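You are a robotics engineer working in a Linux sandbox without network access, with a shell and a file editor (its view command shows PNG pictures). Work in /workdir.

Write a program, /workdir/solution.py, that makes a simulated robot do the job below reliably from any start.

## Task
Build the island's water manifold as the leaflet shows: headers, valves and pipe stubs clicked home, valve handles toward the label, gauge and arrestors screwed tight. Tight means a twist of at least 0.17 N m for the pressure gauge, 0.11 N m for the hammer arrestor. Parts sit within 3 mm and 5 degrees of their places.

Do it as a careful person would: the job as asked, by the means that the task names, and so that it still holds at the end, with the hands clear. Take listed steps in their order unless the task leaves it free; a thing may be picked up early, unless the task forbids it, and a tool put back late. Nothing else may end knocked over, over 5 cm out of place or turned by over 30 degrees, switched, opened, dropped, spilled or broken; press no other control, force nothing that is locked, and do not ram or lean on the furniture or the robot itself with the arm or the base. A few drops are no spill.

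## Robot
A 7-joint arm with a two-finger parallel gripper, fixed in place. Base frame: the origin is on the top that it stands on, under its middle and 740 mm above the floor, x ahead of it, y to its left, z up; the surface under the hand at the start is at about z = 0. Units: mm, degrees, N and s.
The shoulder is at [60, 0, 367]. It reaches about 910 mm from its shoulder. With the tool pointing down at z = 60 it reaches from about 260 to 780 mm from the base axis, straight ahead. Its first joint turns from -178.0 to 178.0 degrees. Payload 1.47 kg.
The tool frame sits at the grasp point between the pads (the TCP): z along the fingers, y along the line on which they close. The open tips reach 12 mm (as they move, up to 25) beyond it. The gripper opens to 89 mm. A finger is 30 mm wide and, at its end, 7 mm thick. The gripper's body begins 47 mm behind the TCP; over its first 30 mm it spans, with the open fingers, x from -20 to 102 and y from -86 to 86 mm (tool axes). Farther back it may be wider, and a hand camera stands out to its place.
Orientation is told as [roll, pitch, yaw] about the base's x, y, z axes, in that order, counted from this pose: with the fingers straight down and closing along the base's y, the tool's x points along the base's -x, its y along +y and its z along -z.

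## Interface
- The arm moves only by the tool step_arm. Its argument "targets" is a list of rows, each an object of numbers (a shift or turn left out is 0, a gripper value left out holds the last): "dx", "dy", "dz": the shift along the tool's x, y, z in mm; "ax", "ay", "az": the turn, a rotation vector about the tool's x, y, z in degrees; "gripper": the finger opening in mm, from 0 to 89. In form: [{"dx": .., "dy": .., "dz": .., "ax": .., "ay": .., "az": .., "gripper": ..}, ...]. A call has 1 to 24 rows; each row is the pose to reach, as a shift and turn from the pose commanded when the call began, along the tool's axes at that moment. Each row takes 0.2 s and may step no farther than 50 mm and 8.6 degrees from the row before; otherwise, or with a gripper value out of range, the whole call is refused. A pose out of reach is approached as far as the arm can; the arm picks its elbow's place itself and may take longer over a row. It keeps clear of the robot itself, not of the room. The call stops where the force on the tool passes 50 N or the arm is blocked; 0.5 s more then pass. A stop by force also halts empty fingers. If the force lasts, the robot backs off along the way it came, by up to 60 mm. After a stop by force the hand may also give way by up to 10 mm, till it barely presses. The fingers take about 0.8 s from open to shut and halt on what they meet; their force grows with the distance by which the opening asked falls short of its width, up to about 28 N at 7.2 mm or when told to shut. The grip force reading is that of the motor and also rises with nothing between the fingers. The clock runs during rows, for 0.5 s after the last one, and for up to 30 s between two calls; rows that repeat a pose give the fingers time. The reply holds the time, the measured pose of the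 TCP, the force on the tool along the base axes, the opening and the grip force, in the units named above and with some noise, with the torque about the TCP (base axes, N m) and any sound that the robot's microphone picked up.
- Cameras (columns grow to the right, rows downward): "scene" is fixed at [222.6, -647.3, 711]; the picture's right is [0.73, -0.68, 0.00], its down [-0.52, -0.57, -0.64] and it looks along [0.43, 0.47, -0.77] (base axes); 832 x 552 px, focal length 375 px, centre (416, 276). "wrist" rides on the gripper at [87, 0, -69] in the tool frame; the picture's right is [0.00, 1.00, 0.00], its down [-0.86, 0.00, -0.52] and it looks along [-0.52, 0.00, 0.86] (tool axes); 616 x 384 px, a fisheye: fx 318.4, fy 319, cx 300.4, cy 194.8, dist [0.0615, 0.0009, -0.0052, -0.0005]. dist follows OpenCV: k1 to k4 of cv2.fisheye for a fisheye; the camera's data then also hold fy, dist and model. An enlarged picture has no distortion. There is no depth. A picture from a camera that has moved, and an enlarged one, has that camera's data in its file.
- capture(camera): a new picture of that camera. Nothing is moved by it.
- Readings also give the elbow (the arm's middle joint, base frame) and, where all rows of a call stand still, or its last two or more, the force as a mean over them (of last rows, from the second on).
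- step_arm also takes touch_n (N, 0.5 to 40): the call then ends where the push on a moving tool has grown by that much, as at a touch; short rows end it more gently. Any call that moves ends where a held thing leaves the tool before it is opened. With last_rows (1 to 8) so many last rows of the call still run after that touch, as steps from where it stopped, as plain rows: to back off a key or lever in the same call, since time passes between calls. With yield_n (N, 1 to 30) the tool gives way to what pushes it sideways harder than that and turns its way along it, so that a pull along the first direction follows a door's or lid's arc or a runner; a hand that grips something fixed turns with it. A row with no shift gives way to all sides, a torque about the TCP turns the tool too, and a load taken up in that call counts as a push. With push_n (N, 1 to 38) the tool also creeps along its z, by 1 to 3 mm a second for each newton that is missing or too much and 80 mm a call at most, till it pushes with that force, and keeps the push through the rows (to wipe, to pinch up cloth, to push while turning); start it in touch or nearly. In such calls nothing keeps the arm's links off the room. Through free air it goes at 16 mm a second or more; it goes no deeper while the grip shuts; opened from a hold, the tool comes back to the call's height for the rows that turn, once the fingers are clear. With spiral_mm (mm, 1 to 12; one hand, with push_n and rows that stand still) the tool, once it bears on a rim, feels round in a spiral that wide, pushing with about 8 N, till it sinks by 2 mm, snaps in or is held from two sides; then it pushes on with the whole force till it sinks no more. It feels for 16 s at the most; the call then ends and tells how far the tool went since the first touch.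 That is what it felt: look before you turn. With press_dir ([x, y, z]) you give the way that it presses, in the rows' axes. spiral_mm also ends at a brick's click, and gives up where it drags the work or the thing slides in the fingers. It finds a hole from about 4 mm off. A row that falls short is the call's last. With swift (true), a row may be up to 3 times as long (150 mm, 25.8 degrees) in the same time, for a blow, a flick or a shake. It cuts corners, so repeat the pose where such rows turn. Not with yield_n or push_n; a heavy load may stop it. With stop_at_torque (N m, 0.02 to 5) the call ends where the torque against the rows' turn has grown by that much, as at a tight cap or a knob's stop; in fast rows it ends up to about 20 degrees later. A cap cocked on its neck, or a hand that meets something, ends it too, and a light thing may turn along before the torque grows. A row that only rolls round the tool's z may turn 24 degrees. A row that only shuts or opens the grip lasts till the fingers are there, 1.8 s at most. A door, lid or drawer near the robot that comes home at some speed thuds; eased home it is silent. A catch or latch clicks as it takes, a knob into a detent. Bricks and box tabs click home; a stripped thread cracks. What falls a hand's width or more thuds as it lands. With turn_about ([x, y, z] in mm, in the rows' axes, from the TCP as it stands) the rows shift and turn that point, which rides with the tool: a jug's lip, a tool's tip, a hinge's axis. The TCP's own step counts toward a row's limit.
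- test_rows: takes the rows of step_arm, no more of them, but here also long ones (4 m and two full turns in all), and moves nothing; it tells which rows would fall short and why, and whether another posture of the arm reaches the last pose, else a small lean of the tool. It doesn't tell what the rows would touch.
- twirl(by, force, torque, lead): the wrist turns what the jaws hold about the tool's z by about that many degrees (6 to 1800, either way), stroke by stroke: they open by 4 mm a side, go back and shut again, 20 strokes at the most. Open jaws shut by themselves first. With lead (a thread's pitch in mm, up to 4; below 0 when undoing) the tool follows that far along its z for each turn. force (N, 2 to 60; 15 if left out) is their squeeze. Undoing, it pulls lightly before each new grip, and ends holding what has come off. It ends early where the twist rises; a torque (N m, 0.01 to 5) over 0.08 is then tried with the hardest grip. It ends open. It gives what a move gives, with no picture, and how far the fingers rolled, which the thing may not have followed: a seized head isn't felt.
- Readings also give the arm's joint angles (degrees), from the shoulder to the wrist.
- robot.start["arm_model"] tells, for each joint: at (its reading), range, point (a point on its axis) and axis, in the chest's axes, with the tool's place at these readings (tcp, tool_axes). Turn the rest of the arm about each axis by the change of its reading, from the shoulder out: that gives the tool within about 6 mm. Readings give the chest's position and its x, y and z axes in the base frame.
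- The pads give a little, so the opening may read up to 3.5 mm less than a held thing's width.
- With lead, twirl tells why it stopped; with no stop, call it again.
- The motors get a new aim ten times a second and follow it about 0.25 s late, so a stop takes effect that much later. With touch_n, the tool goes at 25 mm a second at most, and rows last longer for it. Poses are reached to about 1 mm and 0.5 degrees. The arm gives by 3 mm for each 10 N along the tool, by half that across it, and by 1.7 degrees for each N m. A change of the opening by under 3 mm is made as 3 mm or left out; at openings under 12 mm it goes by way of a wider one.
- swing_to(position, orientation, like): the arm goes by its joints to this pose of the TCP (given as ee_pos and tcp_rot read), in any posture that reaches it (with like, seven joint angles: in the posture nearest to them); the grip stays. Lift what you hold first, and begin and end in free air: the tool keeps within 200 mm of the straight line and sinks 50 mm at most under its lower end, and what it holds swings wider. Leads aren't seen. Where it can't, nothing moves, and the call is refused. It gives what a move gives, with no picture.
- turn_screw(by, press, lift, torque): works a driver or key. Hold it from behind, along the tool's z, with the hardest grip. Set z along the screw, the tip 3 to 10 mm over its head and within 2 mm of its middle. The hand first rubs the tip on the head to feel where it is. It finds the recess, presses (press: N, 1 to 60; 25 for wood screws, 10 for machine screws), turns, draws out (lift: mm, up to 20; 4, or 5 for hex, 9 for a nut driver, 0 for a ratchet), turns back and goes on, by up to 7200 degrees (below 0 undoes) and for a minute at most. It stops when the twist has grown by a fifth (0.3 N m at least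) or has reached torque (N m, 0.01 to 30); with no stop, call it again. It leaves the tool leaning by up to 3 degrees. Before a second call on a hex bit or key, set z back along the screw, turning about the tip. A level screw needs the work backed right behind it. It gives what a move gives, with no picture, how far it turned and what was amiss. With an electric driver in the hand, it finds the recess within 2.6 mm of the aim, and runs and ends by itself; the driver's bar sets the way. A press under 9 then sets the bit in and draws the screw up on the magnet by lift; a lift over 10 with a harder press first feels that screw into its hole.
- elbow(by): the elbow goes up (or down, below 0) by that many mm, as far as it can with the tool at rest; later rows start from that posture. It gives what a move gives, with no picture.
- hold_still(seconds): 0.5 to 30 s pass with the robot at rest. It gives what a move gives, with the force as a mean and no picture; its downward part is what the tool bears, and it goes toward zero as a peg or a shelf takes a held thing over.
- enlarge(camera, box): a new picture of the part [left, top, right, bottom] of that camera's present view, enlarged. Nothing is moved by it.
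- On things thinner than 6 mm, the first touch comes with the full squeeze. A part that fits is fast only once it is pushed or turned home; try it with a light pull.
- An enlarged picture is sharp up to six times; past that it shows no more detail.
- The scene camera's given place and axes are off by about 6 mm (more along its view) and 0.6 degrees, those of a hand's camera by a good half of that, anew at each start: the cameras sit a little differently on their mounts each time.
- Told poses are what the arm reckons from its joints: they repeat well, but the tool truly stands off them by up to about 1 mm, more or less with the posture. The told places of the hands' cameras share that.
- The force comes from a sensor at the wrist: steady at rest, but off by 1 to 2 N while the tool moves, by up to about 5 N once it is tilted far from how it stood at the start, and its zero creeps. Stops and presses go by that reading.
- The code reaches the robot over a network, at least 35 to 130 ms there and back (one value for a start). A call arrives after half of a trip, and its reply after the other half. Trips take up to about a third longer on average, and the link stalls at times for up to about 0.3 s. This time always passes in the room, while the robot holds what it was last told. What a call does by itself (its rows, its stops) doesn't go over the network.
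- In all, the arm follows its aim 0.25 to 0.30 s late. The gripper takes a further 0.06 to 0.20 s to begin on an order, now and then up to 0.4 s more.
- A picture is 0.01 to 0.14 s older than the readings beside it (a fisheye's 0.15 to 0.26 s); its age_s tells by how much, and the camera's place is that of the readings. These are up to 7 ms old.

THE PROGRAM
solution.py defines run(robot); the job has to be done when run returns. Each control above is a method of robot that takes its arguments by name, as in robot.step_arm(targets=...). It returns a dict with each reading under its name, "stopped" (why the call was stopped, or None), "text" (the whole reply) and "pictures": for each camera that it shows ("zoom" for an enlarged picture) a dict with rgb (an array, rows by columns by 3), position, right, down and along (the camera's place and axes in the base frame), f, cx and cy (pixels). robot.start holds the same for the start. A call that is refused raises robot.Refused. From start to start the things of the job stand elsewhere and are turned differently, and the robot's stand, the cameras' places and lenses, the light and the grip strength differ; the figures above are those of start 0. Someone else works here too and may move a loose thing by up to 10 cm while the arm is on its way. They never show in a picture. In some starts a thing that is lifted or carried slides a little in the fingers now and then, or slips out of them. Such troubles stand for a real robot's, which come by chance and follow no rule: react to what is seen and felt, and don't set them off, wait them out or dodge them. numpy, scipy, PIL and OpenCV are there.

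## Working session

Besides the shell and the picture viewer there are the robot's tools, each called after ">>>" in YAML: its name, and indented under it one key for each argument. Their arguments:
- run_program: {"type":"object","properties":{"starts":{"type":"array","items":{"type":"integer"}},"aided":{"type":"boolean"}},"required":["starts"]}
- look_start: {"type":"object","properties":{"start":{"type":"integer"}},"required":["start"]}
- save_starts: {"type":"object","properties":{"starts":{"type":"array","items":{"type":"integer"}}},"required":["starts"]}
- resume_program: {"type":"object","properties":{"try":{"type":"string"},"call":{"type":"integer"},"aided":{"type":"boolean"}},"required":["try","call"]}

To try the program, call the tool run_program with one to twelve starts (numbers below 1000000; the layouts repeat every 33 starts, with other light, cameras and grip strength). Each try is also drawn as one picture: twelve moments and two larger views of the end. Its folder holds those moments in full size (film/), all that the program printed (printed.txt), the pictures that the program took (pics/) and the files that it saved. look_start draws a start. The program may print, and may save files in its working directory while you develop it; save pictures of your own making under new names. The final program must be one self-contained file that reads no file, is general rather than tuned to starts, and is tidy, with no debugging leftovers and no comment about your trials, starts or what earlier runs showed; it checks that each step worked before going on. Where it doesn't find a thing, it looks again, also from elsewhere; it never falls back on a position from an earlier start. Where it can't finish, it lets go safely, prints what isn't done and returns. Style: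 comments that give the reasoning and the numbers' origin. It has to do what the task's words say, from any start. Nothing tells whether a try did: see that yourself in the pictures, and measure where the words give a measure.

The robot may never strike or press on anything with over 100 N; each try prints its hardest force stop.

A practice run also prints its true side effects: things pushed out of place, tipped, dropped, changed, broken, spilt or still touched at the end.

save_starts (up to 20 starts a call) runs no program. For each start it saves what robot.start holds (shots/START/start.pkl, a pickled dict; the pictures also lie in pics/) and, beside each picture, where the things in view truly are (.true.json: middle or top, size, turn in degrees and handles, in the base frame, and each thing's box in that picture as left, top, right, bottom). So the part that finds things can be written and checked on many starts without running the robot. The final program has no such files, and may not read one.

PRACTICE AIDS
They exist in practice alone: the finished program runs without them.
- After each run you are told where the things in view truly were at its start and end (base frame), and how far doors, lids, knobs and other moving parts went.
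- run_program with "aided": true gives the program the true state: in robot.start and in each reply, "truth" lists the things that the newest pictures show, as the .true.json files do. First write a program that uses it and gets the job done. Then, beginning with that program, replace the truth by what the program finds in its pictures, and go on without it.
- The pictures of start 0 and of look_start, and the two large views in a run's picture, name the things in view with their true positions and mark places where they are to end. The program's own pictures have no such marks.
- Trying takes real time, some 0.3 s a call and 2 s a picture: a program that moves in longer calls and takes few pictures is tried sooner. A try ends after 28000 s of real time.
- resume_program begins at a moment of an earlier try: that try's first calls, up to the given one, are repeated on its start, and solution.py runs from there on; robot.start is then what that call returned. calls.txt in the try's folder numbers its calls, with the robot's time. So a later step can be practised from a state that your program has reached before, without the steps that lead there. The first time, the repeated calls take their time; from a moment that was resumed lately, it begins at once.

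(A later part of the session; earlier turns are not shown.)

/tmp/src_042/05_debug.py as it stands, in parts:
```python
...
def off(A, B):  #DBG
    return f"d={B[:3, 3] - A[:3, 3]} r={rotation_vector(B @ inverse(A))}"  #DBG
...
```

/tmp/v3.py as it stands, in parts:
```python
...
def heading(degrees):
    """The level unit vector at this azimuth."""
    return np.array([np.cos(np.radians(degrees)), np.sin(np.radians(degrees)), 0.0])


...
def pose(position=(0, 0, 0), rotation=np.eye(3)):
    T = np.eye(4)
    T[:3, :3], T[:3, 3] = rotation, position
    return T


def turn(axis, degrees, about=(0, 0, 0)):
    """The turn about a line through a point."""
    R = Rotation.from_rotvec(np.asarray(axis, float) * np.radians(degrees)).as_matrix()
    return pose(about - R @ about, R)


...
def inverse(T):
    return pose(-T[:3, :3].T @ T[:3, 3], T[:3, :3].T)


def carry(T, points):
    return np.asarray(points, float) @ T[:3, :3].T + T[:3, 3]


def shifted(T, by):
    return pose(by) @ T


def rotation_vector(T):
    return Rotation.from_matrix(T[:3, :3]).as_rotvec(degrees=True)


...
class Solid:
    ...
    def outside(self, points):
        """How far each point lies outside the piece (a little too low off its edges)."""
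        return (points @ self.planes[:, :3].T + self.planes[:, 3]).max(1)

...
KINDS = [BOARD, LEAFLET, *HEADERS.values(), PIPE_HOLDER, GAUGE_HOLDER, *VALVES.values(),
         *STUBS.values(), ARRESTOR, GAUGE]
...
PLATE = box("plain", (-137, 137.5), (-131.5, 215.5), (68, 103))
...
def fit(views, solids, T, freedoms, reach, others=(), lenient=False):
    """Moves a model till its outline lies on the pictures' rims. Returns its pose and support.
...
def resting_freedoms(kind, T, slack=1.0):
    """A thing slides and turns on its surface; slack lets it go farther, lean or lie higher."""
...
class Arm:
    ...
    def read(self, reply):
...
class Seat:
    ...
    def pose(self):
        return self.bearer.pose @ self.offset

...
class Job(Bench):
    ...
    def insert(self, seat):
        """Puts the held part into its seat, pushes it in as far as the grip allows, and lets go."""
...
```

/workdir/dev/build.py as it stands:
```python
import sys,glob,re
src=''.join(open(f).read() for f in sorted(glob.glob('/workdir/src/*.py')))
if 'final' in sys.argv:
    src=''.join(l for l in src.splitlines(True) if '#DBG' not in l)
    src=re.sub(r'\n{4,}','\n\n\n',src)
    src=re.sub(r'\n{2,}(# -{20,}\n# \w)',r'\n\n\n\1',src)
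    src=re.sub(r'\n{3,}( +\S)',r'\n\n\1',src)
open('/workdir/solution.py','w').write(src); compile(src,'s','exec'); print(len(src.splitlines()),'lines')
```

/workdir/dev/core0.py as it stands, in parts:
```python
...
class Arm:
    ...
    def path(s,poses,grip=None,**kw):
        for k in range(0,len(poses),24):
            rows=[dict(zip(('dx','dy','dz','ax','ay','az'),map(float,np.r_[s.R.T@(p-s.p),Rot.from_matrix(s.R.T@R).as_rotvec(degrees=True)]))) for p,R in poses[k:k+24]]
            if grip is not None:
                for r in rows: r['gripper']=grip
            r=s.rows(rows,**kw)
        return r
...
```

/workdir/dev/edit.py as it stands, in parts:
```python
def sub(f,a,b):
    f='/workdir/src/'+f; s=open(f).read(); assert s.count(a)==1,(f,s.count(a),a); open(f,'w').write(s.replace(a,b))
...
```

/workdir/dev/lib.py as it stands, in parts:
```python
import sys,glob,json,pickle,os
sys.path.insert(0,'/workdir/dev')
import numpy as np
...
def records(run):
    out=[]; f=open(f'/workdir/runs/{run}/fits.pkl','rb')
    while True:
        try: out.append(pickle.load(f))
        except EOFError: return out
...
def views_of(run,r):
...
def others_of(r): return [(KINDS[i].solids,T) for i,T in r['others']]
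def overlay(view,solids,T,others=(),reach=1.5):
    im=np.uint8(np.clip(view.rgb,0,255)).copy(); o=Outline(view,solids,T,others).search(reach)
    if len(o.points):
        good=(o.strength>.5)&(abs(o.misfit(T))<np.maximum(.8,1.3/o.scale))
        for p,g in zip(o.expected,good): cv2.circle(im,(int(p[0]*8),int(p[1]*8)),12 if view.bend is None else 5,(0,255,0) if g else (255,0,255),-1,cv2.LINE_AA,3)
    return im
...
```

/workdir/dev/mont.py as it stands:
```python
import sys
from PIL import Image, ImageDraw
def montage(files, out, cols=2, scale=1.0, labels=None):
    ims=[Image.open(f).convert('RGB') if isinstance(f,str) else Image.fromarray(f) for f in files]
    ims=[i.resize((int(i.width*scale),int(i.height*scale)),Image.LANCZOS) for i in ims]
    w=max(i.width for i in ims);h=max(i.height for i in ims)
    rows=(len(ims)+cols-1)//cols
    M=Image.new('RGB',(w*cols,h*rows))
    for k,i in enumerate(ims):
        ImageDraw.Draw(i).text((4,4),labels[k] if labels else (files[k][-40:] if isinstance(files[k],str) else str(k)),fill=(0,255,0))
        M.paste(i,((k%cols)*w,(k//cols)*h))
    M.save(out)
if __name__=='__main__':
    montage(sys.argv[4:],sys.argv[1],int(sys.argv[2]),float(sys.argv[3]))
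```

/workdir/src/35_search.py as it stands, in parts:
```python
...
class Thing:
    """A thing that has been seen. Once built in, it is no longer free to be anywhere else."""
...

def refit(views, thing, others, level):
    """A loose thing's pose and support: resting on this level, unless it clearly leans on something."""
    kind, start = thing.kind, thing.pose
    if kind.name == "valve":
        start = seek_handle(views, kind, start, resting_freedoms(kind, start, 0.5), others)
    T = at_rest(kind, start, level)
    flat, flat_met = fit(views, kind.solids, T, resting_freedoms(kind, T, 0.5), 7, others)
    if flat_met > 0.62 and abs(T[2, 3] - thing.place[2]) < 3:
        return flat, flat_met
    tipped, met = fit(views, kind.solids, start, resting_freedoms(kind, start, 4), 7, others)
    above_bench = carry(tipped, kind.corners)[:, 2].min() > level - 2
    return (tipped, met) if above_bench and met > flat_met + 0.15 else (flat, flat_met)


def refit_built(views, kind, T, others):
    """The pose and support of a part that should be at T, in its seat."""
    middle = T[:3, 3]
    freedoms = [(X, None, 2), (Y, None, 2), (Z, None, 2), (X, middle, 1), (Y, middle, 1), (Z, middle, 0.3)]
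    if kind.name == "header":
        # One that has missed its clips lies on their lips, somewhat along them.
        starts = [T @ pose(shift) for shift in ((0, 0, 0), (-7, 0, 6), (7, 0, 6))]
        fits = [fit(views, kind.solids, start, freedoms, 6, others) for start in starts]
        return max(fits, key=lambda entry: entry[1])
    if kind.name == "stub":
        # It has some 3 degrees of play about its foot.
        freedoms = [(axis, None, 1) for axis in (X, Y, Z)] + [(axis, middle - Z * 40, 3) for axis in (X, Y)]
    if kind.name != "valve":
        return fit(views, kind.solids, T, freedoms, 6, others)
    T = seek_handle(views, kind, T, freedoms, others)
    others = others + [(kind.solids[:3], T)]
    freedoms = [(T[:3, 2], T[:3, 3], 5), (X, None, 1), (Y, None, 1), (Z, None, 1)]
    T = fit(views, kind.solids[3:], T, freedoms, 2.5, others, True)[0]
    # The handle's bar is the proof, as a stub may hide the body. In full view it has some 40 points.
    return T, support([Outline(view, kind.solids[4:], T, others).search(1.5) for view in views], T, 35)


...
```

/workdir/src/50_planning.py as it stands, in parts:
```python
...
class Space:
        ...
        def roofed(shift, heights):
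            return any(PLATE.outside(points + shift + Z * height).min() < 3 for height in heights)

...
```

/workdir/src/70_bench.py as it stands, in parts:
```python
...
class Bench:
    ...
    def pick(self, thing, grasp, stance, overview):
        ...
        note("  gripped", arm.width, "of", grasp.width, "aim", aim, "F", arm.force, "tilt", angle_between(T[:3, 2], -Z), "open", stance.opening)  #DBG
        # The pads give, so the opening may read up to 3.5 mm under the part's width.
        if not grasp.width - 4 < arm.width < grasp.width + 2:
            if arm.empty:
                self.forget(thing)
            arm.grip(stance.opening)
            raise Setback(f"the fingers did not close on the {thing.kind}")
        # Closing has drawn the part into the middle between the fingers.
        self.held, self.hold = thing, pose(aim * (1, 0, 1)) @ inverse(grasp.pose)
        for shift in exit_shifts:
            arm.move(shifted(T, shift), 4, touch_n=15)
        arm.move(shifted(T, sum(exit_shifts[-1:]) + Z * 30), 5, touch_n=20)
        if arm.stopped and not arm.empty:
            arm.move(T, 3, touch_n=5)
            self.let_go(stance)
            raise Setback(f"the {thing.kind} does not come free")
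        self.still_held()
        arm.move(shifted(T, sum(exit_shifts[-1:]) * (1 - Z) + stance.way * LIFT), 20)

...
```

```bash
cd /workdir && grep -n "def way_out" -A36 src/50_planning.py | cut -d- -f2- ; grep -n "PLATE" src/*.py | cut -c1-200; sed -n 76,150p src/80_job.py; sed -n 95,135p src/20_models.py
```

```text
275:    def way_out(self, thing, tool, width):
        """The shifts that bring a held thing out from under the plate, if it lies there."""
        points = thing.points

        def roofed(shift, heights):
            return any(PLATE.outside(points + shift + Z * height).min() < 3 for height in heights)

        if not roofed(0, range(0, 105, 15)):
            return []
        hand = carry(tool, np.vstack(hand_points(round(width), True)))
        options = []
        for lift, length, bearing in itertools.product((26, 12, 2), (25, 50, 90, 140), range(0, 360, 30)):
            slide = Z * lift + heading(bearing) * length
            if roofed(0, [lift]) or roofed(slide - heading(bearing) * 8, range(0, 105, 15)):
                continue
            path = [slide - heading(bearing) * length * share for share in (0.7, 0.35, 0)]
            if min(self.gaps(hand + shift, 5).min() for shift in path) == 5 and len(postures(shifted(tool, slide))):
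                brushed = sum((self.gaps(points + shift, 3) < 3).sum() for shift in path)
                options.append((length + 5 * brushed - lift, lift, tuple(slide)))
        return [Z * min(options)[1], np.array(min(options)[2])] if options else None

    def route(self, start, end, width, load):
        """Joint angles to pass through from start to end, with these points of a held thing."""
        held = np.vstack(hand_points(round(width), True) + (load,))

        def gaps(joints):
            tools = forward(joints)[0]
            points = held @ tools[:, :3, :3].transpose(0, 2, 1) + tools[:, None, :3, 3]
            hand = np.minimum(self.gaps(points, 40), points[..., 2] - self.floor).min(1)
            return np.minimum(hand, self.arm_gaps(joints, held) + 15)

        @functools.cache
        def risk(a, b):
            steps = np.linspace(a, b, int(np.abs(np.subtract(a, b)).max() / 3) + 2)
            # A swing is fast and blind. It keeps 12 mm clear, and less only near an end that has less.
            from_ends = np.linalg.norm(forward(steps)[0, :, None, :3, 3] - forward([start, end])[0, :, :3, 3], axis=2)
            room, least = gaps(steps), np.minimum(12, (at_ends + 0.03 * from_ends).min(1))
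src/20_models.py:180:PLATE = box("plain", (-137, 137.5), (-131.5, 215.5), (68, 103))
src/20_models.py:181:STAND = [PLATE, lathe("plain", [(0, 92), (68, 92)]), lathe("plain", [(103, 66), (440, 66)], (60, 0, 0)),
src/50_planning.py:280:            return any(PLATE.outside(points + shift + Z * height).min() < 3 for height in heights)
    def loose(self, kind):
        return [thing for thing in self.things if thing.kind is kind and not thing.built]

    def easiest(self, seats):
        """The (seat, part) that can be joined most easily; one that needs a layover if none can at once."""
        pairs = [(seat, thing) for seat in seats for thing in self.loose(seat.kind)]
        if not pairs:
            raise Setback(f"no {seats[0].kind} can be found")
        # One that has fallen onto the board goes first: each part that is built in takes room from the hand.
        pairs = [(seat, thing) for seat, thing in pairs if self.level(thing) and thing.mishaps < 6] or pairs
        best = (np.inf, min(pairs, key=lambda pair: pair[1].mishaps))
        for seat, thing in pairs:
            plan = self.space(thing).transfer(thing, seat.goals)
            cost = plan[0] + 2 * thing.mishaps if plan else np.inf
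            best = min(best, (cost, (seat, thing)), key=lambda entry: entry[0])
            if cost < 1.5:
                break
        return best[1]

    def fetch(self, seat, thing):
        """Takes the part, and is True if it can go to its seat. Else it eases the next try."""
        view = self.inspect(thing)
        space = self.space(thing)
        direct = space.transfer(thing, seat.goals)
        note("plan", thing.kind, thing.place, direct and direct[0], "t", _N[0])  #DBG
        # A plan that costs this much is cramped in more than one way; a layover may open a roomier one.
        if not direct or direct[0] > 5.5:
            plan, places = space.layover(thing, seat.goals) or (None, None)
            note("  layover", plan and (round(plan[0], 1), plan[3][:3, 3]))  #DBG
            if plan and (not direct or plan[0] + 3 < direct[0]):
                thing.mishaps += plan[0] > DEAD_END
                self.pick(thing, plan[1], plan[2], view)
                self.set_down(places)
                return False
        if direct:
            self.pick(thing, direct[1], direct[2], view)
            return True
        self.make_room(thing)
        return False

    def make_room(self, thing):
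        """Moves away a loose part that keeps the hand from this one, or rolls this one into the open."""
        fixed = [other for other in self.others(thing) if other.built or other.kind.name not in FITS]
        space, options = Space(fixed), []
        for grasp in grasps(thing):
            stance = space.stance(thing.pose @ grasp.pose, grasp.width)
            if stance and leaves_room(thing, stance):
                hand = carry(stance.tool, np.vstack(hand_points(stance.opening)))
                blockers = [other for other in self.others(thing) if other not in fixed
                            and min(other.gap(hand + stance.way * out).min() for out in (0, 30, 60)) < 6]
                cost = len(blockers) + (grasp.cost + stance.cost) / 4
                options += [(cost + blocker.mishaps, blocker) for blocker in blockers]
        plan = (thing.mishaps or not options) and self.space(thing).rolling(thing)
        if plan:
            self.roll_out(thing, *plan)
        elif options:
            self.move_aside(min(options, key=lambda entry: entry[0])[1])
        else:
            raise Setback(f"the hand can't get at the {thing.kind}")

    def roll_out(self, thing, stance, stroke, shift):
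        """Rolls a part under the fingertips. The next look tells how far it has come."""
        arm = self.arm
        self.travel(stance.joints, 0)
        arm.grip(0)
        arm.settle(shifted(stance.tool, Z * 10))
        arm.rest()
        unloaded = arm.force
        arm.move(shifted(stance.tool, -Z * 3), 1.2, touch_n=3)
        arm.bear_down(unloaded, 7, stance.tool[2, 3] - 5)  # enough for the pads not to skid
        note("  roll", thing.kind, thing.place, stroke, off(stance.tool, arm.tool), arm.force - unloaded)  #DBG
        arm.shift(stroke, 2, touch_n=10)
        note("  rolled", off(stance.tool, arm.tool), arm.force - unloaded)  #DBG
        arm.shift(Z * 5, 0.7)  # slowly, so that it is not set rolling
        arm.shift(Z * LIFT, 15, touch_n=12)
class Kind:
    """A kind of thing: its shape, how many there are, and the ways in which it can rest.

    A rest is its pose on a surface at z = 0, up to a shift on that surface and a turn about z.
    """

    def __init__(self, name, colour, count, solids, tips, rare_tips=(), foot=0):
        self.name, self.colour, self.count, self.solids = name, colour, count, solids
        self.corners = np.vstack([solid.corners for solid in solids])
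        self.radius = np.linalg.norm(np.ptp(self.corners, axis=0)) / 2
        self.spacing = np.clip(self.radius / 40, 3, 6)
        self.round = name in ("gauge", "arrestor", "stub")  # turning it about its z changes nothing
        # Its ends look alike, but only the lower one, as it is laid out, grips in its seat.
        self.two_ended = name in ("valve", "stub")
        self.rests = [self.resting(tip, foot) for tip in tips] + [self.resting(tip) for tip in rare_tips]
        self.usual = len(tips)
        # The rests in which it may be set down on the way.
        perches = {"header": tips, "gauge": [LYING, UPRIGHT], "stub": [UPRIGHT, LYING],
                   "valve": [tips[0], tips[0] @ END_OVER_END]}
        self.perches = [self.resting(tip) for tip in perches.get(name, tips[:1])]

    def __str__(self):
        return f"{self.colour} {self.name}".strip()

    def resting(self, tip, foot=0):
        return shifted(tip, Z * (foot - carry(tip, self.corners)[:, 2].min()))

    def points(self):
        return np.vstack([solid.surface(self.spacing) for solid in self.solids])


UPRIGHT, LYING = np.eye(4), turn(X, 90)
END_OVER_END = turn(X, 180)  # leaves a valve or a stub looking as it did
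BOARD = Kind("board", "", 1, board_shape(), [UPRIGHT])
LEAFLET = Kind("leaflet", "", 1, leaflet_shape(), [UPRIGHT])
PIPE_HOLDER = Kind("pipe holder", "", 1, [box("wood", (-125, 125), (-25, 25), (0, 30))], [UPRIGHT])
GAUGE_HOLDER = Kind("gauge holder", "", 1, [box("wood", (-100, 100), (-22, 22), (0, 24))], [UPRIGHT])
# The gauge stands on its stem, lies on its dial, leans on stem and rim, or stands on its rim.
GAUGE = Kind("gauge", "", 1, gauge_shape(), [UPRIGHT, turn(X, 180)], [turn(X, 54.5), LYING])
ARRESTOR = Kind("arrestor", "", 2, arrestor_shape(), [LYING, UPRIGHT])
```

```bash
cd /workdir && cat > /tmp/o.py <<'E'
from lib import *
run='061_start144477'
R=[r for r in records(run) if r['tag']=='confirm' and KINDS[r['kind']].name=='header' and r['met']<0.52]
ims=[]
for r in R:
    V=views_of(run,r); k=KINDS[r['kind']]
    T,met=fit(V,k.solids,r['T'],resting_freedoms(k,r['T'],4),7,others_of(r))
    print(r['t'],round(r['met'],2),'tipped',round(met,2),off(r['T'],T))
    ims.append(cv2.resize(overlay(V[0],k.solids,r['fitted'],others_of(r)),(520,520)))
Image.fromarray(np.vstack([np.hstack(ims[:3]),np.hstack(ims[3:6])])).save('/tmp/s.png')
E
dev/py /tmp/o.py
```

```text
320.1 0.42 tipped 0.44 d=[ 2.5 -0.6 -0.5] r=[-1.  -0.5 -0.6]
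378.9 0.46 tipped 0.54 d=[-0.   1.3  0.3] r=[-0.9 -1.1  0.5]
448.6 0.43 tipped 0.47 d=[2.8 0.5 1. ] r=[-0.1 -1.9 -0.6]
569.7 0.5 tipped 0.54 d=[0.2 1.2 0.4] r=[-0.8 -1.1  0.4]
623.6 0.49 tipped 0.53 d=[2.3 0.8 1.2] r=[-0.1 -1.7 -0.5]
735.9 0.45 tipped 0.51 d=[ 1.  -0.5  1.1] r=[ 0.1 -2.4 -0.5]
```

View /tmp/s.png

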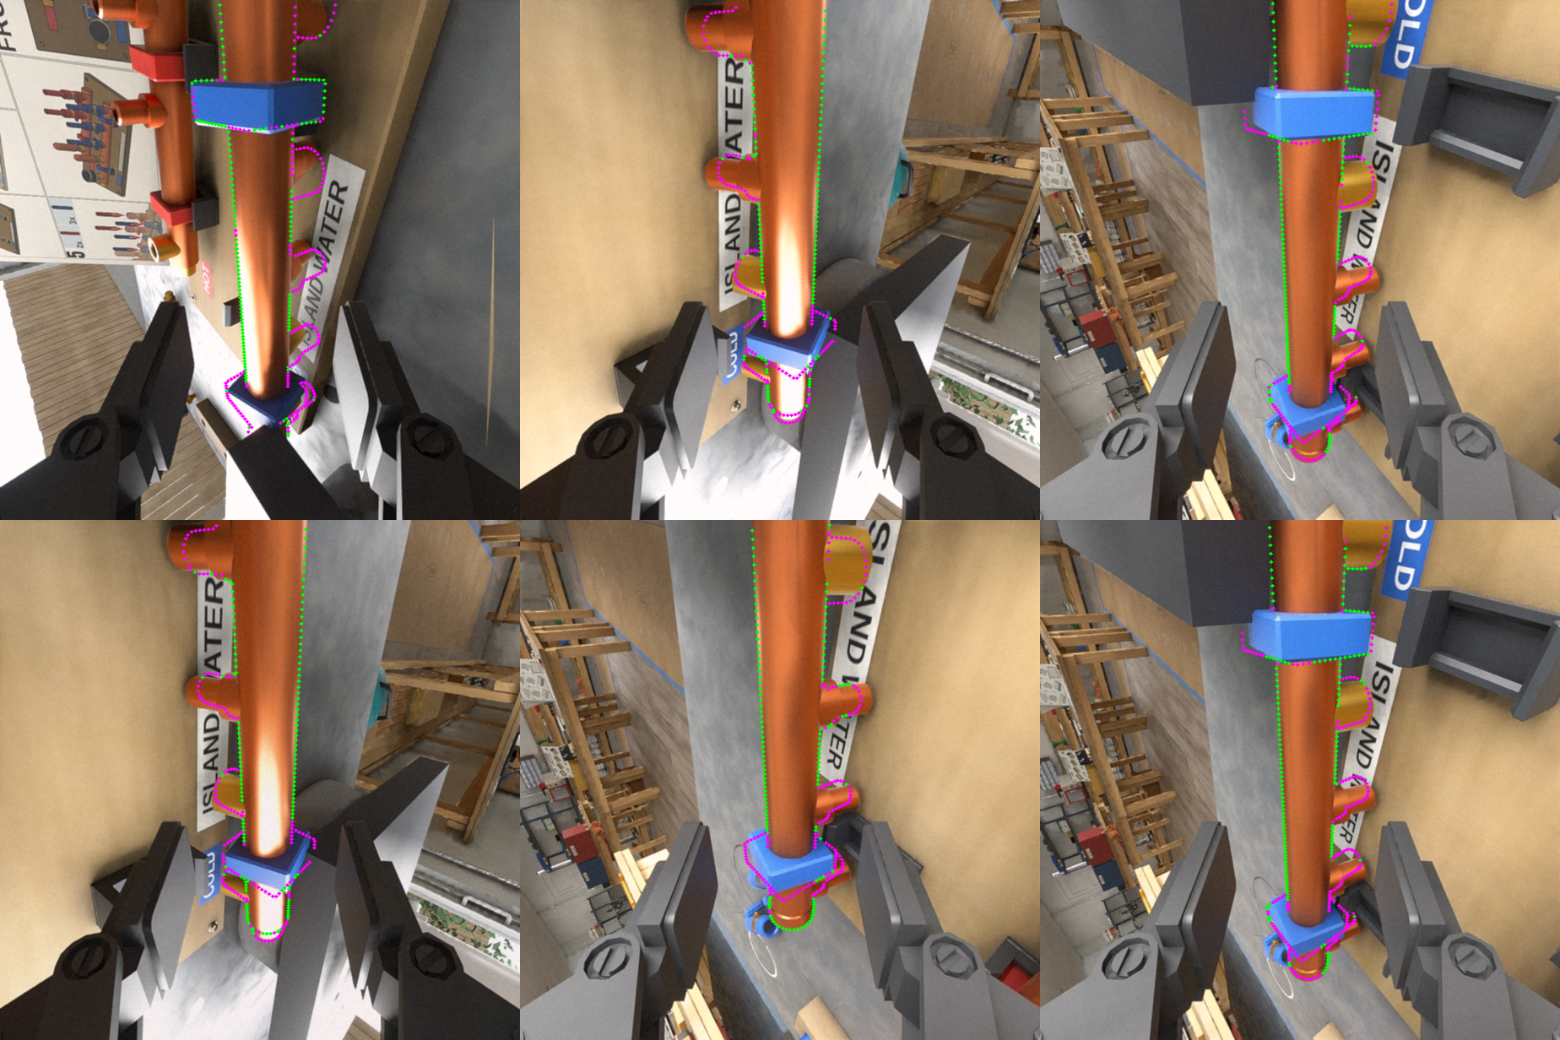

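```bash
cd /workdir && cat dev/edit.py | head -20 && cp -r src /tmp/src_v3a && cat > /tmp/e.py <<'E'
import sys; sys.path.insert(0,'/workdir/dev')
from edit import *
sub('src/35_search.py','''    tipped, met = fit(views, kind.solids, start, resting_freedoms(kind, start, 4), 7, others)
    above_bench''','''    # A header that leans is rolled about its tube, and a fit follows that by some 8 degrees only.
    starts = [start @ turn(X, roll) for roll in ((0, -15, 15, -30, 30) if kind.name == "header" else (0,))]
    fits = [fit(views, kind.solids, T, resting_freedoms(kind, T, 4), 7, others) for T in starts]
    tipped, met = max(fits, key=lambda entry: entry[1])
    above_bench''') if False else None
E
grep -n "def resting_freedoms" -A14 src/*.py | cut -d- -f3-; grep -n "def header_shape" -A22 src/20_models.py | cut -d- -f2-
```

```text
def sub(f,a,b):
    f='/workdir/src/'+f; s=open(f).read(); assert s.count(a)==1,(f,s.count(a),a); open(f,'w').write(s.replace(a,b))
def between(f,a,b,new):
    """replace from the start of a up to (not including) b"""
    f='/workdir/src/'+f; s=open(f).read(); assert s.count(a)==1,(f,s.count(a),a); i=s.index(a); j=s.index(b,i+1) if b else len(s); open(f,'w').write(s[:i]+new+s[j:])
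src/35_search.py:134:def resting_freedoms(kind, T, slack=1.0):
    """A thing slides and turns on its surface; slack lets it go farther, lean or lie higher."""
    middle = T[:3, 3]
    lean = slack * 60 / kind.radius
    freedoms = [(X, None, 5 * slack), (Y, None, 5 * slack), (Z, None, slack * 40 / kind.radius),
                (Z, middle, 10), (X, middle, lean), (Y, middle, lean)]
    return freedoms + ([(T[:3, 2], middle, 8 * slack)] if kind.name == "valve" else [])


class Thing:
    """A thing that has been seen. Once built in, it is no longer free to be anywhere else."""

    def __init__(self, kind, T, built=False):
        self.kind, self.pose, self.built = kind, T, built
        self.clicked, self.presses = False, 0
40:def header_shape(colour):
    """Origin on the tube's axis at half its length; x toward the cap, z along the spigots."""
    half, middle = HEADER_LENGTH[colour] / 2, HEADER_MIDDLE[colour]
    solids = [lathe("copper", [(12.6 - half, 14.2), (half - 10, 14.2)], axis=X),
              lathe("copper", [(half - 10, 15.2), (half, 15.2)], axis=X),
              lathe("brass", [(-half, 11), (12.6 - half, 11)], axis=X)]
    solids += [box(colour, (x - middle - 7.7, x - middle + 7.7), (-19.8, 19.8), (-TUBE_HEIGHT, 18.5))
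               for x in CLIPS[colour]]
    solids += [lathe("brass", [(8, 11.8), (PORT_TOP, 11.8)], (x - middle, 0, 0)) for x in PORTS[colour]]
    for x in SPIGOTS[colour]:
        foot = (x - middle, 0, 0)
        solids += [lathe("copper", [(8, 11), (19, 11), (22, 8)], foot),
                   lathe("copper", [(22, 7.9), (SPIGOT_TOP - 1.5, 7.9), (SPIGOT_TOP, 7)], foot)]
    return solids


def valve_shape(colour):
    """Origin in the middle; z along the bore, x toward the handle."""
    cuff = np.array([(8.3, 12), (9.8, 13.15), (28.8, 13.15), (30, 12.2)])
    return [lathe(colour, cuff), lathe(colour, cuff * [-1, 1]),
            lathe("brass", [(-8.3, 11.4), (0, 12.3), (8.3, 11.4)]),
            lathe("brass", [(9, 3.9), (18.5, 3.9)], axis=X, sides=8),
            lathe(colour, [(-14, 2.6), (-12, 4.8), (12, 4.8), (14, 2.6)], (23, 0, 0), Y, sides=8)]
```

```bash
cd /workdir && cat > /tmp/o2.py <<'E'
from lib import *
run='061_start144477'
R=[r for r in records(run) if r['tag']=='confirm' and KINDS[r['kind']].name=='header' and r['T'][2,3]>55]
for r in R:
    V=views_of(run,r); k=KINDS[r['kind']]; out=[]
    for roll in (0,-8,-15,-22,-30,15,30):
        S=r['T']@turn(X,roll)
        T,met=fit(V,k.solids,S,resting_freedoms(k,S,4),7,others_of(r))
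        out.append(f"{met:.2f}@{rotation_vector(inverse(r['T'])@T)[0]:.0f}")
    print(r['t'],len(V),round(r['met'],2),out)
E
dev/py /tmp/o2.py
```

```text
279.0 1 0.6 ['0.61@-0', '0.67@-9', '0.71@-16', '0.67@-20', '0.54@-29', '0.57@15', '0.50@30']
320.1 1 0.42 ['0.44@-0', '0.48@-8', '0.54@-15', '0.57@-22', '0.53@-30', '0.39@15', '0.35@30']
336.0 1 0.72 ['0.75@0', '0.73@-8', '0.68@-14', '0.62@-22', '0.59@-30', '0.88@16', '0.69@27']
378.9 1 0.46 ['0.54@1', '0.53@-8', '0.54@-15', '0.54@-22', '0.57@-30', '0.81@16', '0.56@29']
403.8 1 0.74 ['0.75@1', '0.74@-8', '0.69@-14', '0.63@-21', '0.59@-30', '0.88@16', '0.64@28']
448.6 1 0.43 ['0.47@2', '0.46@-8', '0.47@-15', '0.48@-22', '0.48@-30', '0.85@16', '0.49@28']
527.0 1 0.78 ['0.81@1', '0.79@-8', '0.74@-14', '0.67@-22', '0.64@-30', '0.90@15', '0.64@28']
569.7 1 0.5 ['0.54@1', '0.55@-8', '0.55@-15', '0.55@-22', '0.57@-30', '0.85@15', '0.56@29']
569.7 2 0.63 ['0.68@2', '0.67@-8', '0.64@-14', '0.61@-22', '0.60@-29', '0.81@15', '0.58@27']
579.3 1 0.75 ['0.77@0', '0.73@-8', '0.69@-15', '0.63@-21', '0.60@-30', '0.89@15', '0.63@29']
623.6 1 0.49 ['0.53@2', '0.49@-8', '0.49@-15', '0.54@-22', '0.56@-30', '0.87@15', '0.51@29']
700.1 1 0.8 ['0.82@0', '0.79@-8', '0.76@-15', '0.69@-21', '0.63@-30', '0.90@14', '0.65@29']
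735.9 1 0.45 ['0.51@2', '0.49@-7', '0.49@-15', '0.46@-22', '0.48@-30', '0.86@14', '0.51@29']
```

```bash
cd /workdir && cat > /tmp/e.py <<'E'
import sys; sys.path.insert(0,'/workdir/dev')
from edit import *
sub('35_search.py','''    tipped, met = fit(views, kind.solids, start, resting_freedoms(kind, start, 4), 7, others)
    above_bench''','''    starts, freedoms = [start], resting_freedoms(kind, start, 4)
    if kind.name == "header":
        # One that leans is rolled about its tube, which a fit follows by some 8 degrees only.
        starts = [start @ turn(X, roll) for roll in range(-45, 46, 15)]
        freedoms.append((start[:3, 0], start[:3, 3], 8))
    tipped, met = max((fit(views, kind.solids, T, freedoms, 7, others) for T in starts), key=lambda entry: entry[1])
    above_bench''')
sub('70_bench.py','''        self.held, self.hold = thing, pose(aim * (1, 0, 1)) @ inverse(grasp.pose)
''','''        self.held, self.hold = thing, pose(aim * (1, 0, 1)) @ inverse(grasp.pose)
        roll = rotation_vector(inverse(thing.pose) @ alone)[0]
        if thing.kind.name == "header" and abs(roll) > 5:  # that it leaned shows only from close by
            self.hold = self.hold @ turn(X, roll)
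''')
sub('50_planning.py','''        def roofed(shift, heights):
            return any(PLATE.outside(points + shift + Z * height).min() < 3 for height in heights)
''','''        def roofed(shift, heights, room=3):
            return any(PLATE.outside(points + shift + Z * height).min() < room for height in heights)
''')
sub('50_planning.py','''            if roofed(0, [lift]) or roofed(slide - heading(bearing) * 8, range(0, 105, 15)):
''','''            # The least lift only takes its weight, so it will do even for a thing that leans on the plate.
            if roofed(0, [lift] * (lift > 2)) or roofed(slide - heading(bearing) * 8, range(0, 105, 15)):
''')
sub('50_planning.py','''        def roofed(shift, heights, room=3):
            return any(PLATE.outside(points + shift + Z * height).min() < room for height in heights)
''','''        def roofed(shift, heights):
            return any(PLATE.outside(points + shift + Z * height).min() < 3 for height in heights)
''')
sub('50_planning.py',"if roofed(0, [lift] * (lift > 2)) or roofed","if (lift > 2 and roofed(0, [lift])) or roofed")
E
python3 /tmp/e.py && cat > /tmp/o3.py <<'E'
from lib import *
import time
run='061_start144477'
for r in [r for r in records(run) if r['tag']=='confirm' and KINDS[r['kind']].name=='header']:
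    V=views_of(run,r); k=KINDS[r['kind']]; t0=time.time()
    T,met=refit(V,Thing(k,r['T']),others_of(r),18 if r['T'][2,3]>50 else 0)
    print(r['t'],len(V),round(r['met'],2),'->',round(met,2),rotation_vector(inverse(r['T'])@T).round(),(T-r['T'])[:3,3].round(1),round(carry(T,k.corners)[:,2].min(),1),round(time.time()-t0,1))
E
dev/py /tmp/o3.py; ls -d runs/04[38]*
```

```text
279.0 1 0.6 -> 0.6 [ 0.  0. -0.] [-0.6  1.4 -0. ] 18.0 0.9
320.1 1 0.42 -> 0.58 [-19.  -0.  -0.] [ 1.7 -0.9 -0. ] 17.2 0.9
336.0 1 0.72 -> 0.72 [ 0. -0.  0.] [0.  0.5 0. ] 18.0 0.1
378.9 1 0.46 -> 0.82 [16.  1.  0.] [-0.  -1.5  0.2] 18.0 0.8
403.8 1 0.74 -> 0.74 [ 0. -1. -0.] [-1.   0.1  0.2] 18.0 0.1
448.6 1 0.43 -> 0.85 [17.  1. -0.] [ 0.3 -0.3 -0.4] 17.5 0.8
527.0 1 0.78 -> 0.78 [-0. -1. -0.] [-0.2 -0.1 -0. ] 18.0 0.1
569.7 1 0.5 -> 0.85 [15.  0.  0.] [ 0.1 -1.4  0.3] 17.9 0.8
569.7 2 0.63 -> 0.63 [ 0.  0. -1.] [0.3 0.9 0. ] 18.0 0.2
579.3 1 0.75 -> 0.75 [-0.  0. -0.] [-1.  -1.4  0. ] 18.0 0.1
623.6 1 0.49 -> 0.88 [16.  1. -0.] [-0.   0.4 -0.2] 17.6 0.8
700.1 1 0.8 -> 0.8 [-0. -1. -0.] [-0.2 -0.3 -0.1] 18.0 0.1
735.9 1 0.45 -> 0.88 [14.  1. -0.] [-0.8 -1.   0.1] 17.8 0.9
780.1 1 0.9 -> 0.9 [ 0. -0. -0.] [ 1.2  0.2 -0. ] -0.0 0.1
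793.9 1 0.81 -> 0.81 [-0. -0.  0.] [ 0.3 -0.8 -0. ] -0.2 0.1
793.9 2 0.84 -> 0.84 [ 0.  0. -0.] [-0.   0.3 -0. ] -0.1 0.2
runs/043_start165007
runs/043_start256649
runs/043_start33001
runs/043_start396009
runs/043_start660010
runs/043_start77391
runs/048_start2031
runs/048_start2042
runs/048_start2052
runs/048_start2071
runs/048_start2073
runs/048_start2078
```

```bash
cd /workdir && cat > /tmp/o4.py <<'E'
from lib import *
new=refit
ns=dict(globals()); src=open('/tmp/src_v3a/35_search.py').read(); i=src.index('def refit('); j=src.index('def refit_built')
exec(src[i:j],ns); old=ns['refit']
rng=np.random.default_rng(0); n=0; res=[]; same=0; tot=0; mets=[]
for run in sorted(os.path.basename(d) for d in glob.glob('/workdir/runs/04[38]*')):
    R=[r for r in records(run) if r['tag']=='confirm' and KINDS[r['kind']].name=='header' and len(r['views'])==1]
    for r in R:
        V=views_of(run,r); k=KINDS[r['kind']]; O=others_of(r)
        a,b=old(V,Thing(k,r['T']),O,0),new(V,Thing(k,r['T']),O,0)
        tot+=1; same+=np.allclose(a[0],b[0],atol=1e-6); mets.append(a[1])
        if not np.allclose(a[0],b[0],atol=1e-6): print('differs',run,r['t'],round(a[1],2),round(b[1],2),off(a[0],b[0]))
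        for _ in range(3):
            d=rng.uniform(12,80)*rng.choice([-1,1]); T=turn(Z,rng.normal(0,3),r['fitted'][:3,3])@r['fitted']; T=shifted(T,T[:3,0]*d+np.cross(Z,T[:3,0])*rng.normal(0,6))
            res.append((old(V,Thing(k,T),O,0)[1],new(V,Thing(k,T),O,0)[1]))
res=np.array(res); print('unchanged',same,'of',tot,'least true',np.sort(mets)[:5]); print('moved headers confirmed: old',(res[:,0]>=.5).sum(),'new',(res[:,1]>=.5).sum(),'of',len(res))
E
timeout 570 dev/py /tmp/o4.py
```

```text
unchanged 76 of 76 least true [0.  0.  0.6 0.6 0.7]
moved headers confirmed: old 8 new 9 of 228
```

```bash
cd /workdir && python3 dev/build.py
```

```text
2762 lines
```

>>> resume_program:
  try: "057_start144477"
  call: 154

```text
start 144477: the program ran to its end; ended at 874 s after 204 calls; force stops 0; side effects: none; picture: runs/062_start144477/film.png
truly, at the start (base frame, mm): cold header middle [292.0, 40.0, 31.0], turned -5.0 degrees; hot header middle [294.0, 130.0, 31.0], turned 7.0 degrees; hammer arrestor middle [451.0, 80.0, 12.0], turned -178.0 degrees; hammer arrestor middle [153.0, 270.0, 13.0], turned 147.0 degrees; pressure gauge middle [411.0, 277.0, 26.0], turned -61.0 degrees; blue valve middle [85.0, -573.0, 13.0], turned -40.0 degrees; blue valve middle [103.0, -473.0, 13.0], turned 141.0 degrees; blue valve middle [407.0, -719.0, 13.0], turned -94.0 degrees; red valve middle [493.0, -538.0, 13.0], turned 18.0 degrees; red valve middle [336.0, -460.0, 13.0], turned -152.0 degrees; blue pipe stub middle [220.0, -625.0, 48.0], turned -90.0 degrees; blue pipe stub middle [320.0, -625.0, 48.0], turned -90.0 degrees; blue pipe stub middle [420.0, -625.0, 48.0], turned -90.0 degrees; red pipe stub middle [270.0, -625.0, 48.0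], turned -90.0 degrees; red pipe stub middle [370.0, -625.0, 48.0], turned -90.0 degrees
truly, at the end (base frame, mm): cold header middle [126.0, -221.0, 26.0], turned -90.0 degrees; hot header middle [315.0, -240.0, 52.0], turned -90.0 degrees; hammer arrestor middle [451.0, 80.0, 12.0], turned -178.0 degrees; hammer arrestor middle [153.0, 270.0, 13.0], turned 147.0 degrees; pressure gauge middle [411.0, 277.0, 26.0], turned -61.0 degrees; blue valve middle [85.0, -573.0, 13.0], turned -40.0 degrees; blue valve middle [103.0, -473.0, 13.0], turned 141.0 degrees; blue valve middle [407.0, -719.0, 13.0], turned -94.0 degrees; red valve middle [493.0, -538.0, 13.0], turned 18.0 degrees; red valve middle [336.0, -460.0, 13.0], turned -152.0 degrees; blue pipe stub middle [220.0, -625.0, 48.0], turned -90.0 degrees; blue pipe stub middle [320.0, -625.0, 48.0], turned -90.0 degrees; blue pipe stub middle [420.0, -625.0, 48.0], turned -90.0 degrees; red pipe stub middle [270.0, -625.0, 48.0], turned -90.0 degrees; red pipe stub middle [370.0, -625.0, 48.0], turned -90.0 degrees; manifold leaflet middle [529.0, -237.0, 133.0], turned -96.0 degrees
False 12
```

```bash
cd /workdir && grep -v candidate runs/062_start144477/log.txt | cut -c1-220 | head -90
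```

```text
width 88.90 False [ 278.2 -102.9  156. ]
lost sight of blue header [ 278.2 -102.9  156. ]
found blue header 1 of 1 [ 169. -230.   59.]
plan blue header [ 168.9 -228.8   59. ] None t 278.70
  layover (np.float64(9.3), array([554. , 200.8,  19.8]))
  pick blue header [ 169.2 -229.2   59.6] alone d=[ 1.6 -0.7 -0.1] r=[  2.3 -19.5   0.1] both d=[ 0.3 -0.4  0.6] r=[  1.5 -15.5   0. ]
  gripped 28.50 of 28.40 aim [ 0.3  0.2 -0. ] F [0.3 0.8 2.9] tilt 52.01 open 34
   ! 332.30 step_arm {'touch_n': 15} {'stopped': 'stopped in row 5: the force on the tool changed by as much as was asked; the commanded pos'}
   ! 333.80 step_arm {'touch_n': 20} {'stopped': 'stopped in row 5: the force on the tool changed by as much as was asked; the commanded pos'}
SETBACK blue header the blue header does not come free t 340.30
plan blue header [ 169.4 -227.7   59. ] None t 349.30
  layover (np.float64(9.9), array([554. , 200.8,  19.8]))
  pick blue header [ 171.3 -233.4   58.8] alone d=[ 1.9 -5.7 -0.2] r=[  4.8 -35.7   0.2] both d=[ 1.9 -5.7 -0.2] r=[  4.8 -35.7   0.2]
SETBACK blue header the blue header has shifted t 383.10
plan blue header [ 169.1 -228.2   59. ] None t 392.60
  layover (np.float64(10.2), array([554. , 200.8,  19.8]))
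  pick blue header [ 172.4 -240.4   58.7] alone d=[  3.2 -12.2  -0.3] r=[  6.4 -43.2   0.6] both d=[  3.2 -12.2  -0.3] r=[  6.4 -43.2   0.6]
SETBACK blue header the blue header has shifted t 426.50
plan blue header [ 169.4 -228.9   59. ] None t 436.20
  layover (np.float64(9.6), array([554. , 200.8,  19.8]))
  pick blue header [ 169.6 -229.1   59.5] alone d=[ 1.2 -0.8  0. ] r=[  2.3 -18.1   0. ] both d=[ 0.2 -0.1  0.5] r=[  1.8 -15.8  -0.1]
  gripped 28.50 of 28.40 aim [-0.4 -0.1  0.5] F [0.2 0.8 1.7] tilt 52.00 open 34
   ! 482.80 step_arm {'touch_n': 15} {'stopped': 'stopped in row 5: the force on the tool changed by as much as was asked; the commanded pos'}
   ! 484.30 step_arm {'touch_n': 20} {'stopped': 'stopped in row 5: the force on the tool changed by as much as was asked; the commanded pos'}
SETBACK blue header the blue header does not come free t 490.50
plan blue header [ 169. -228.   59.] None t 499.50
  layover (np.float64(9.4), array([554. , 200.8,  19.8]))
  pick blue header [ 170.3 -230.1   58.9] alone d=[ 1.2 -2.1 -0. ] r=[  2.3 -16.9   0.2] both d=[ 1.2 -2.1 -0. ] r=[  2.3 -16.9   0.2]
  gripped 28.50 of 28.40 aim [ 0.2 -0.1 -0.1] F [0.  0.5 0.9] tilt 52.00 open 34
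   ! 547.40 step_arm {'touch_n': 15} {'stopped': 'stopped in row 5: the force on the tool changed by as much as was asked; the commanded pos'}
   ! 548.90 step_arm {'touch_n': 20} {'stopped': 'stopped in row 5: the force on the tool changed by as much as was asked; the commanded pos'}
SETBACK blue header the blue header does not come free t 554.90
plan blue header [ 169.1 -228.6   59. ] None t 563.90
  layover (np.float64(9.7), array([554. , 200.8,  19.8]))
  pick blue header [ 170.7 -233.6   58.2] alone d=[ 1.6 -4.9 -0.8] r=[  2.7 -12.6   1.5] both d=[ 1.6 -4.9 -0.8] r=[  2.7 -12.6   1.5]
SETBACK blue header the blue header has shifted t 605.30
plan blue header [ 168.1 -229.9   59. ] None t 615.20
  layover (np.float64(9.4), array([554. , 200.8,  19.8]))
  pick blue header [ 170.6 -233.3   58.3] alone d=[ 2.6 -3.4 -0.7] r=[  2.7 -12.4   1.5] both d=[ 2.6 -3.4 -0.7] r=[  2.7 -12.4   1.5]
  gripped 28.10 of 28.40 aim [ 0.3 -0.1 -0. ] F [-0.2  0.5  0.5] tilt 52.00 open 34
   ! 661.90 step_arm {'touch_n': 15} {'stopped': 'stopped in row 5: the force on the tool changed by as much as was asked; the commanded pos'}
   ! 663.40 step_arm {'touch_n': 20} {'stopped': 'stopped in row 5: the force on the tool changed by as much as was asked; the commanded pos'}
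SETBACK blue header the blue header does not come free t 669.30
lost sight of blue header [ 170.8 -233.4   59.4]
SETBACK blue header something is no longer where it was t 678.30
found blue header 1 of 1 [ 114. -220.   20.]
plan blue header [ 115.5 -221.1   19.8] None t 686.60
  layover (np.float64(8.5), array([  13.4, -338.6,   19.8]))
lost sight of blue header [ 115.5 -221.1   19.8]
SETBACK blue header the blue header is no longer where it was t 724.20
found blue header 1 of 1 [ 116. -221.   20.]
plan blue header [ 115.5 -221.1   19.8] None t 740.70
  layover (np.float64(8.5), array([  13.4, -338.6,   19.8]))
lost sight of blue header [ 115.5 -221.1   19.8]
SETBACK blue header the blue header is no longer where it was t 778.10
found blue header 1 of 1 [ 116. -220.   20.]
plan blue header [ 115.3 -220.7   19.8] None t 794.60
  layover (np.float64(8.5), array([  13.4, -338.6,   26.9]))
lost sight of blue header [ 115.3 -220.7   19.8]
SETBACK blue header the blue header is no longer where it was t 830.40
found blue header 1 of 1 [ 116. -220.   21.]
plan blue header [ 115.4 -219.6   21. ] 2.70 t 849.00
lost sight of blue header [ 115.4 -219.6   21. ]
SETBACK blue header the blue header is no longer where it was t 860.50
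END t 873.80 cpu 353.09 MB 270
```

View /workdir/runs/062_start144477/film.png

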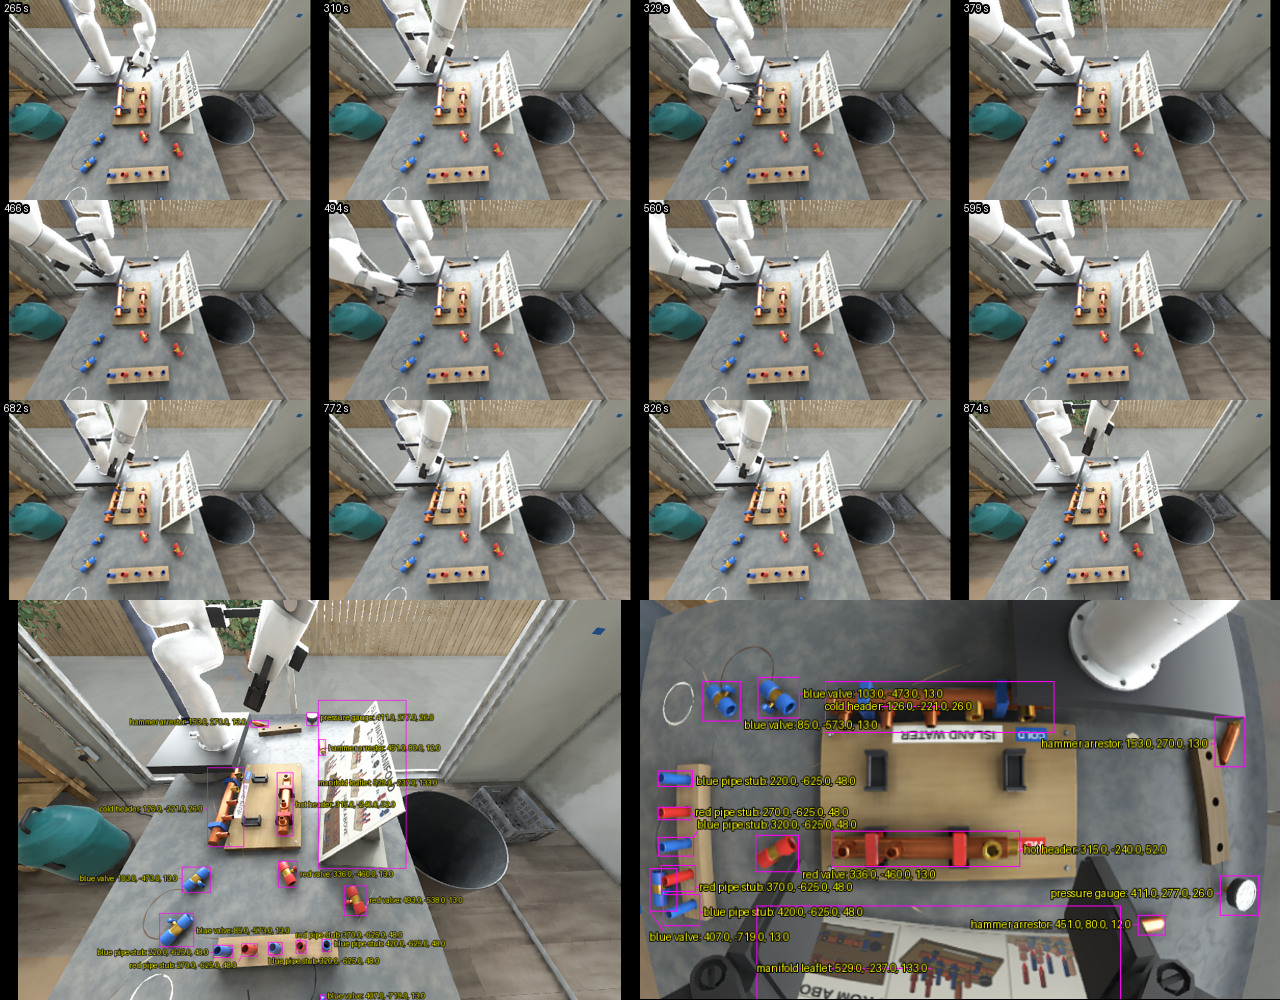

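```bash
cd /workdir; awk '$1>=320 && $1<=341' runs/062_start144477/trace.txt | cut -c1-190; echo; for d in runs/03[4-9]_* runs/04[0-8]_*; do [ -f $d/log.txt ] && grep -H "SETBACK" $d/log.txt; done | sed -E 's/runs\/([0-9]+_start[0-9]+)\/log.txt:SETBACK/\1/; s/ t [0-9.]+$//' | awk '{ $1=""; print }' | sed -E 's/(blue|red) //g' | sort | uniq -c | sort -rn | head -40; ls -d runs/03[4-9]_* runs/04[0-8]_* | wc -l
```

```text
323.30 step_arm 1  [ 100.1 -257.2  115.2] e [ 0.2 -0.2 -0.3] F [-0.2  0.3 -0.1] M [-1.  0. -3.] w 33.40 q [-109   14   -4  151   52   61  -76] 
325.50 step_arm 8 {'touch_n': 6} [ 130.1 -252.8   92.2] e [0.3 0.3 0.1] F [-0.5  0.7  0.1] M [-5. -2. -8.] w 33.40 q [-106   18   -1  152   59   57  -80] 
328.80 step_arm 13 {'touch_n': 5} [ 154.9 -249.2   72.5] e [0.1 0.3 0.1] F [-0.5  0.4  0.1] M [-2. -3. -5.] w 33.40 q [-104   22    2  153   66   53  -84] 
330.00 step_arm 1  [ 155.6 -249.2   73.1] e [0.8 0.3 0.7] F [0.3 0.8 2.9] M [-22. -15.   2.] w 28.50 q [-104   22    2  153   66   53  -84] 
330.80 step_arm 1 {'touch_n': 15} [ 155.6 -249.2   73.2] e [ 0.8  0.3 -1.2] F [ 1.7 -0.5 -4. ] M [-21. -17.   7.] w 28.50 q [-104   22    2  153   66   53  -84] 
332.30 step_arm 23 {'touch_n': 15} [ 155.4 -249.5   73.1] e [45.6 77.9 -1.3] F [-0.5  0.3 -3.6] M [ 0. -4. 29.] w 28.50 q [-103   23    2  152   66   54  -84] {'stopped': 'stopped in row 5: 
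333.80 step_arm 20 {'touch_n': 20} [ 155.4 -249.6   73.4] e [ 45.6  77.8 -31. ] F [-1.1  0.1 -4.4] M [-4.  0. 28.] w 28.50 q [-103   22    2  152   66   54  -84] {'stopped': 'stopped in row 
334.60 step_arm 1 {'touch_n': 5} [ 155.3 -249.4   73.5] e [0.5 0.1 1.1] F [-1.4  0.8 -1. ] M [-43.   5.  66.] w 28.50 q [-103   22    2  153   67   53  -84] 
336.10 step_arm 1  [ 155.3 -249.2   73.4] e [0.5 0.3 1. ] F [-0.6  0.4 -0.2] M [-1. -3. -4.] w 33.80 q [-103   22    2  153   67   53  -84] 
337.70 step_arm 5 {'touch_n': 12} [ 139.  -251.4   86. ] e [-0.7  0.1  0.3] F [-0.3  0.5 -0.3] M [-2. -6. -7.] w 33.80 q [-104   19   -1  153   63   55  -82] 
340.30 step_arm 4 {'touch_n': 12} [ 100.2 -257.8  116.9] e [-0.5 -0.6  0.4] F [-0.6  0.6 -0.3] M [-4. -7. -7.] w 33.80 q [-107   14   -6  152   53   61  -76] 

     16  arrestor the hand can't get at the arrestor
     13  valve the part slipped out of the fingers
      9  valve something is no longer where it was
      9  stub the hand can't get at the stub
      8  valve the hand was held up on its way
      8  stub the handle of a valve does not come round to the label
      8  gauge the gauge stands on the rim of its seat
      6  valve the valve stands on the rim of its seat
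      6  survey no place to look from
      5  valve the fingers did not close on the valve
      4  valve the valve has shifted
      3  survey no clear way for the arm
      3  stub the stub has not stayed in its seat
      3  stub something is no longer where it was
      3  header the part slipped out of the fingers
      3  header the header is no longer where it was
      3  arrestor the fingers did not close on the arrestor
      2  valve the valve does not click home
      2  valve the fingers met something on their way to the valve
      2  valve no clear way for the arm
      2  stub the stub stands on the rim of its seat
      2  stub the part slipped out of the fingers
      2  gauge the fingers did not close on the gauge
      2  gauge something is no longer where it was
      2  arrestor the part slipped out of the fingers
      2  arrestor something is no longer where it was
      1  valve the valve is upside down
      1  valve the valve is no longer where it was
      1  valve the valve has not stayed in its seat
      1  valve the valve can't be put there as it is held
      1  valve the arm did not get where it was sent
      1  valve no valve can be found
      1  stub the stub has shifted
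      1  stub the hand was held up on its way
      1  header something is no longer where it was
      1  gauge the part slipped out of the fingers
      1  gauge the gauge does not find its way in
56
```

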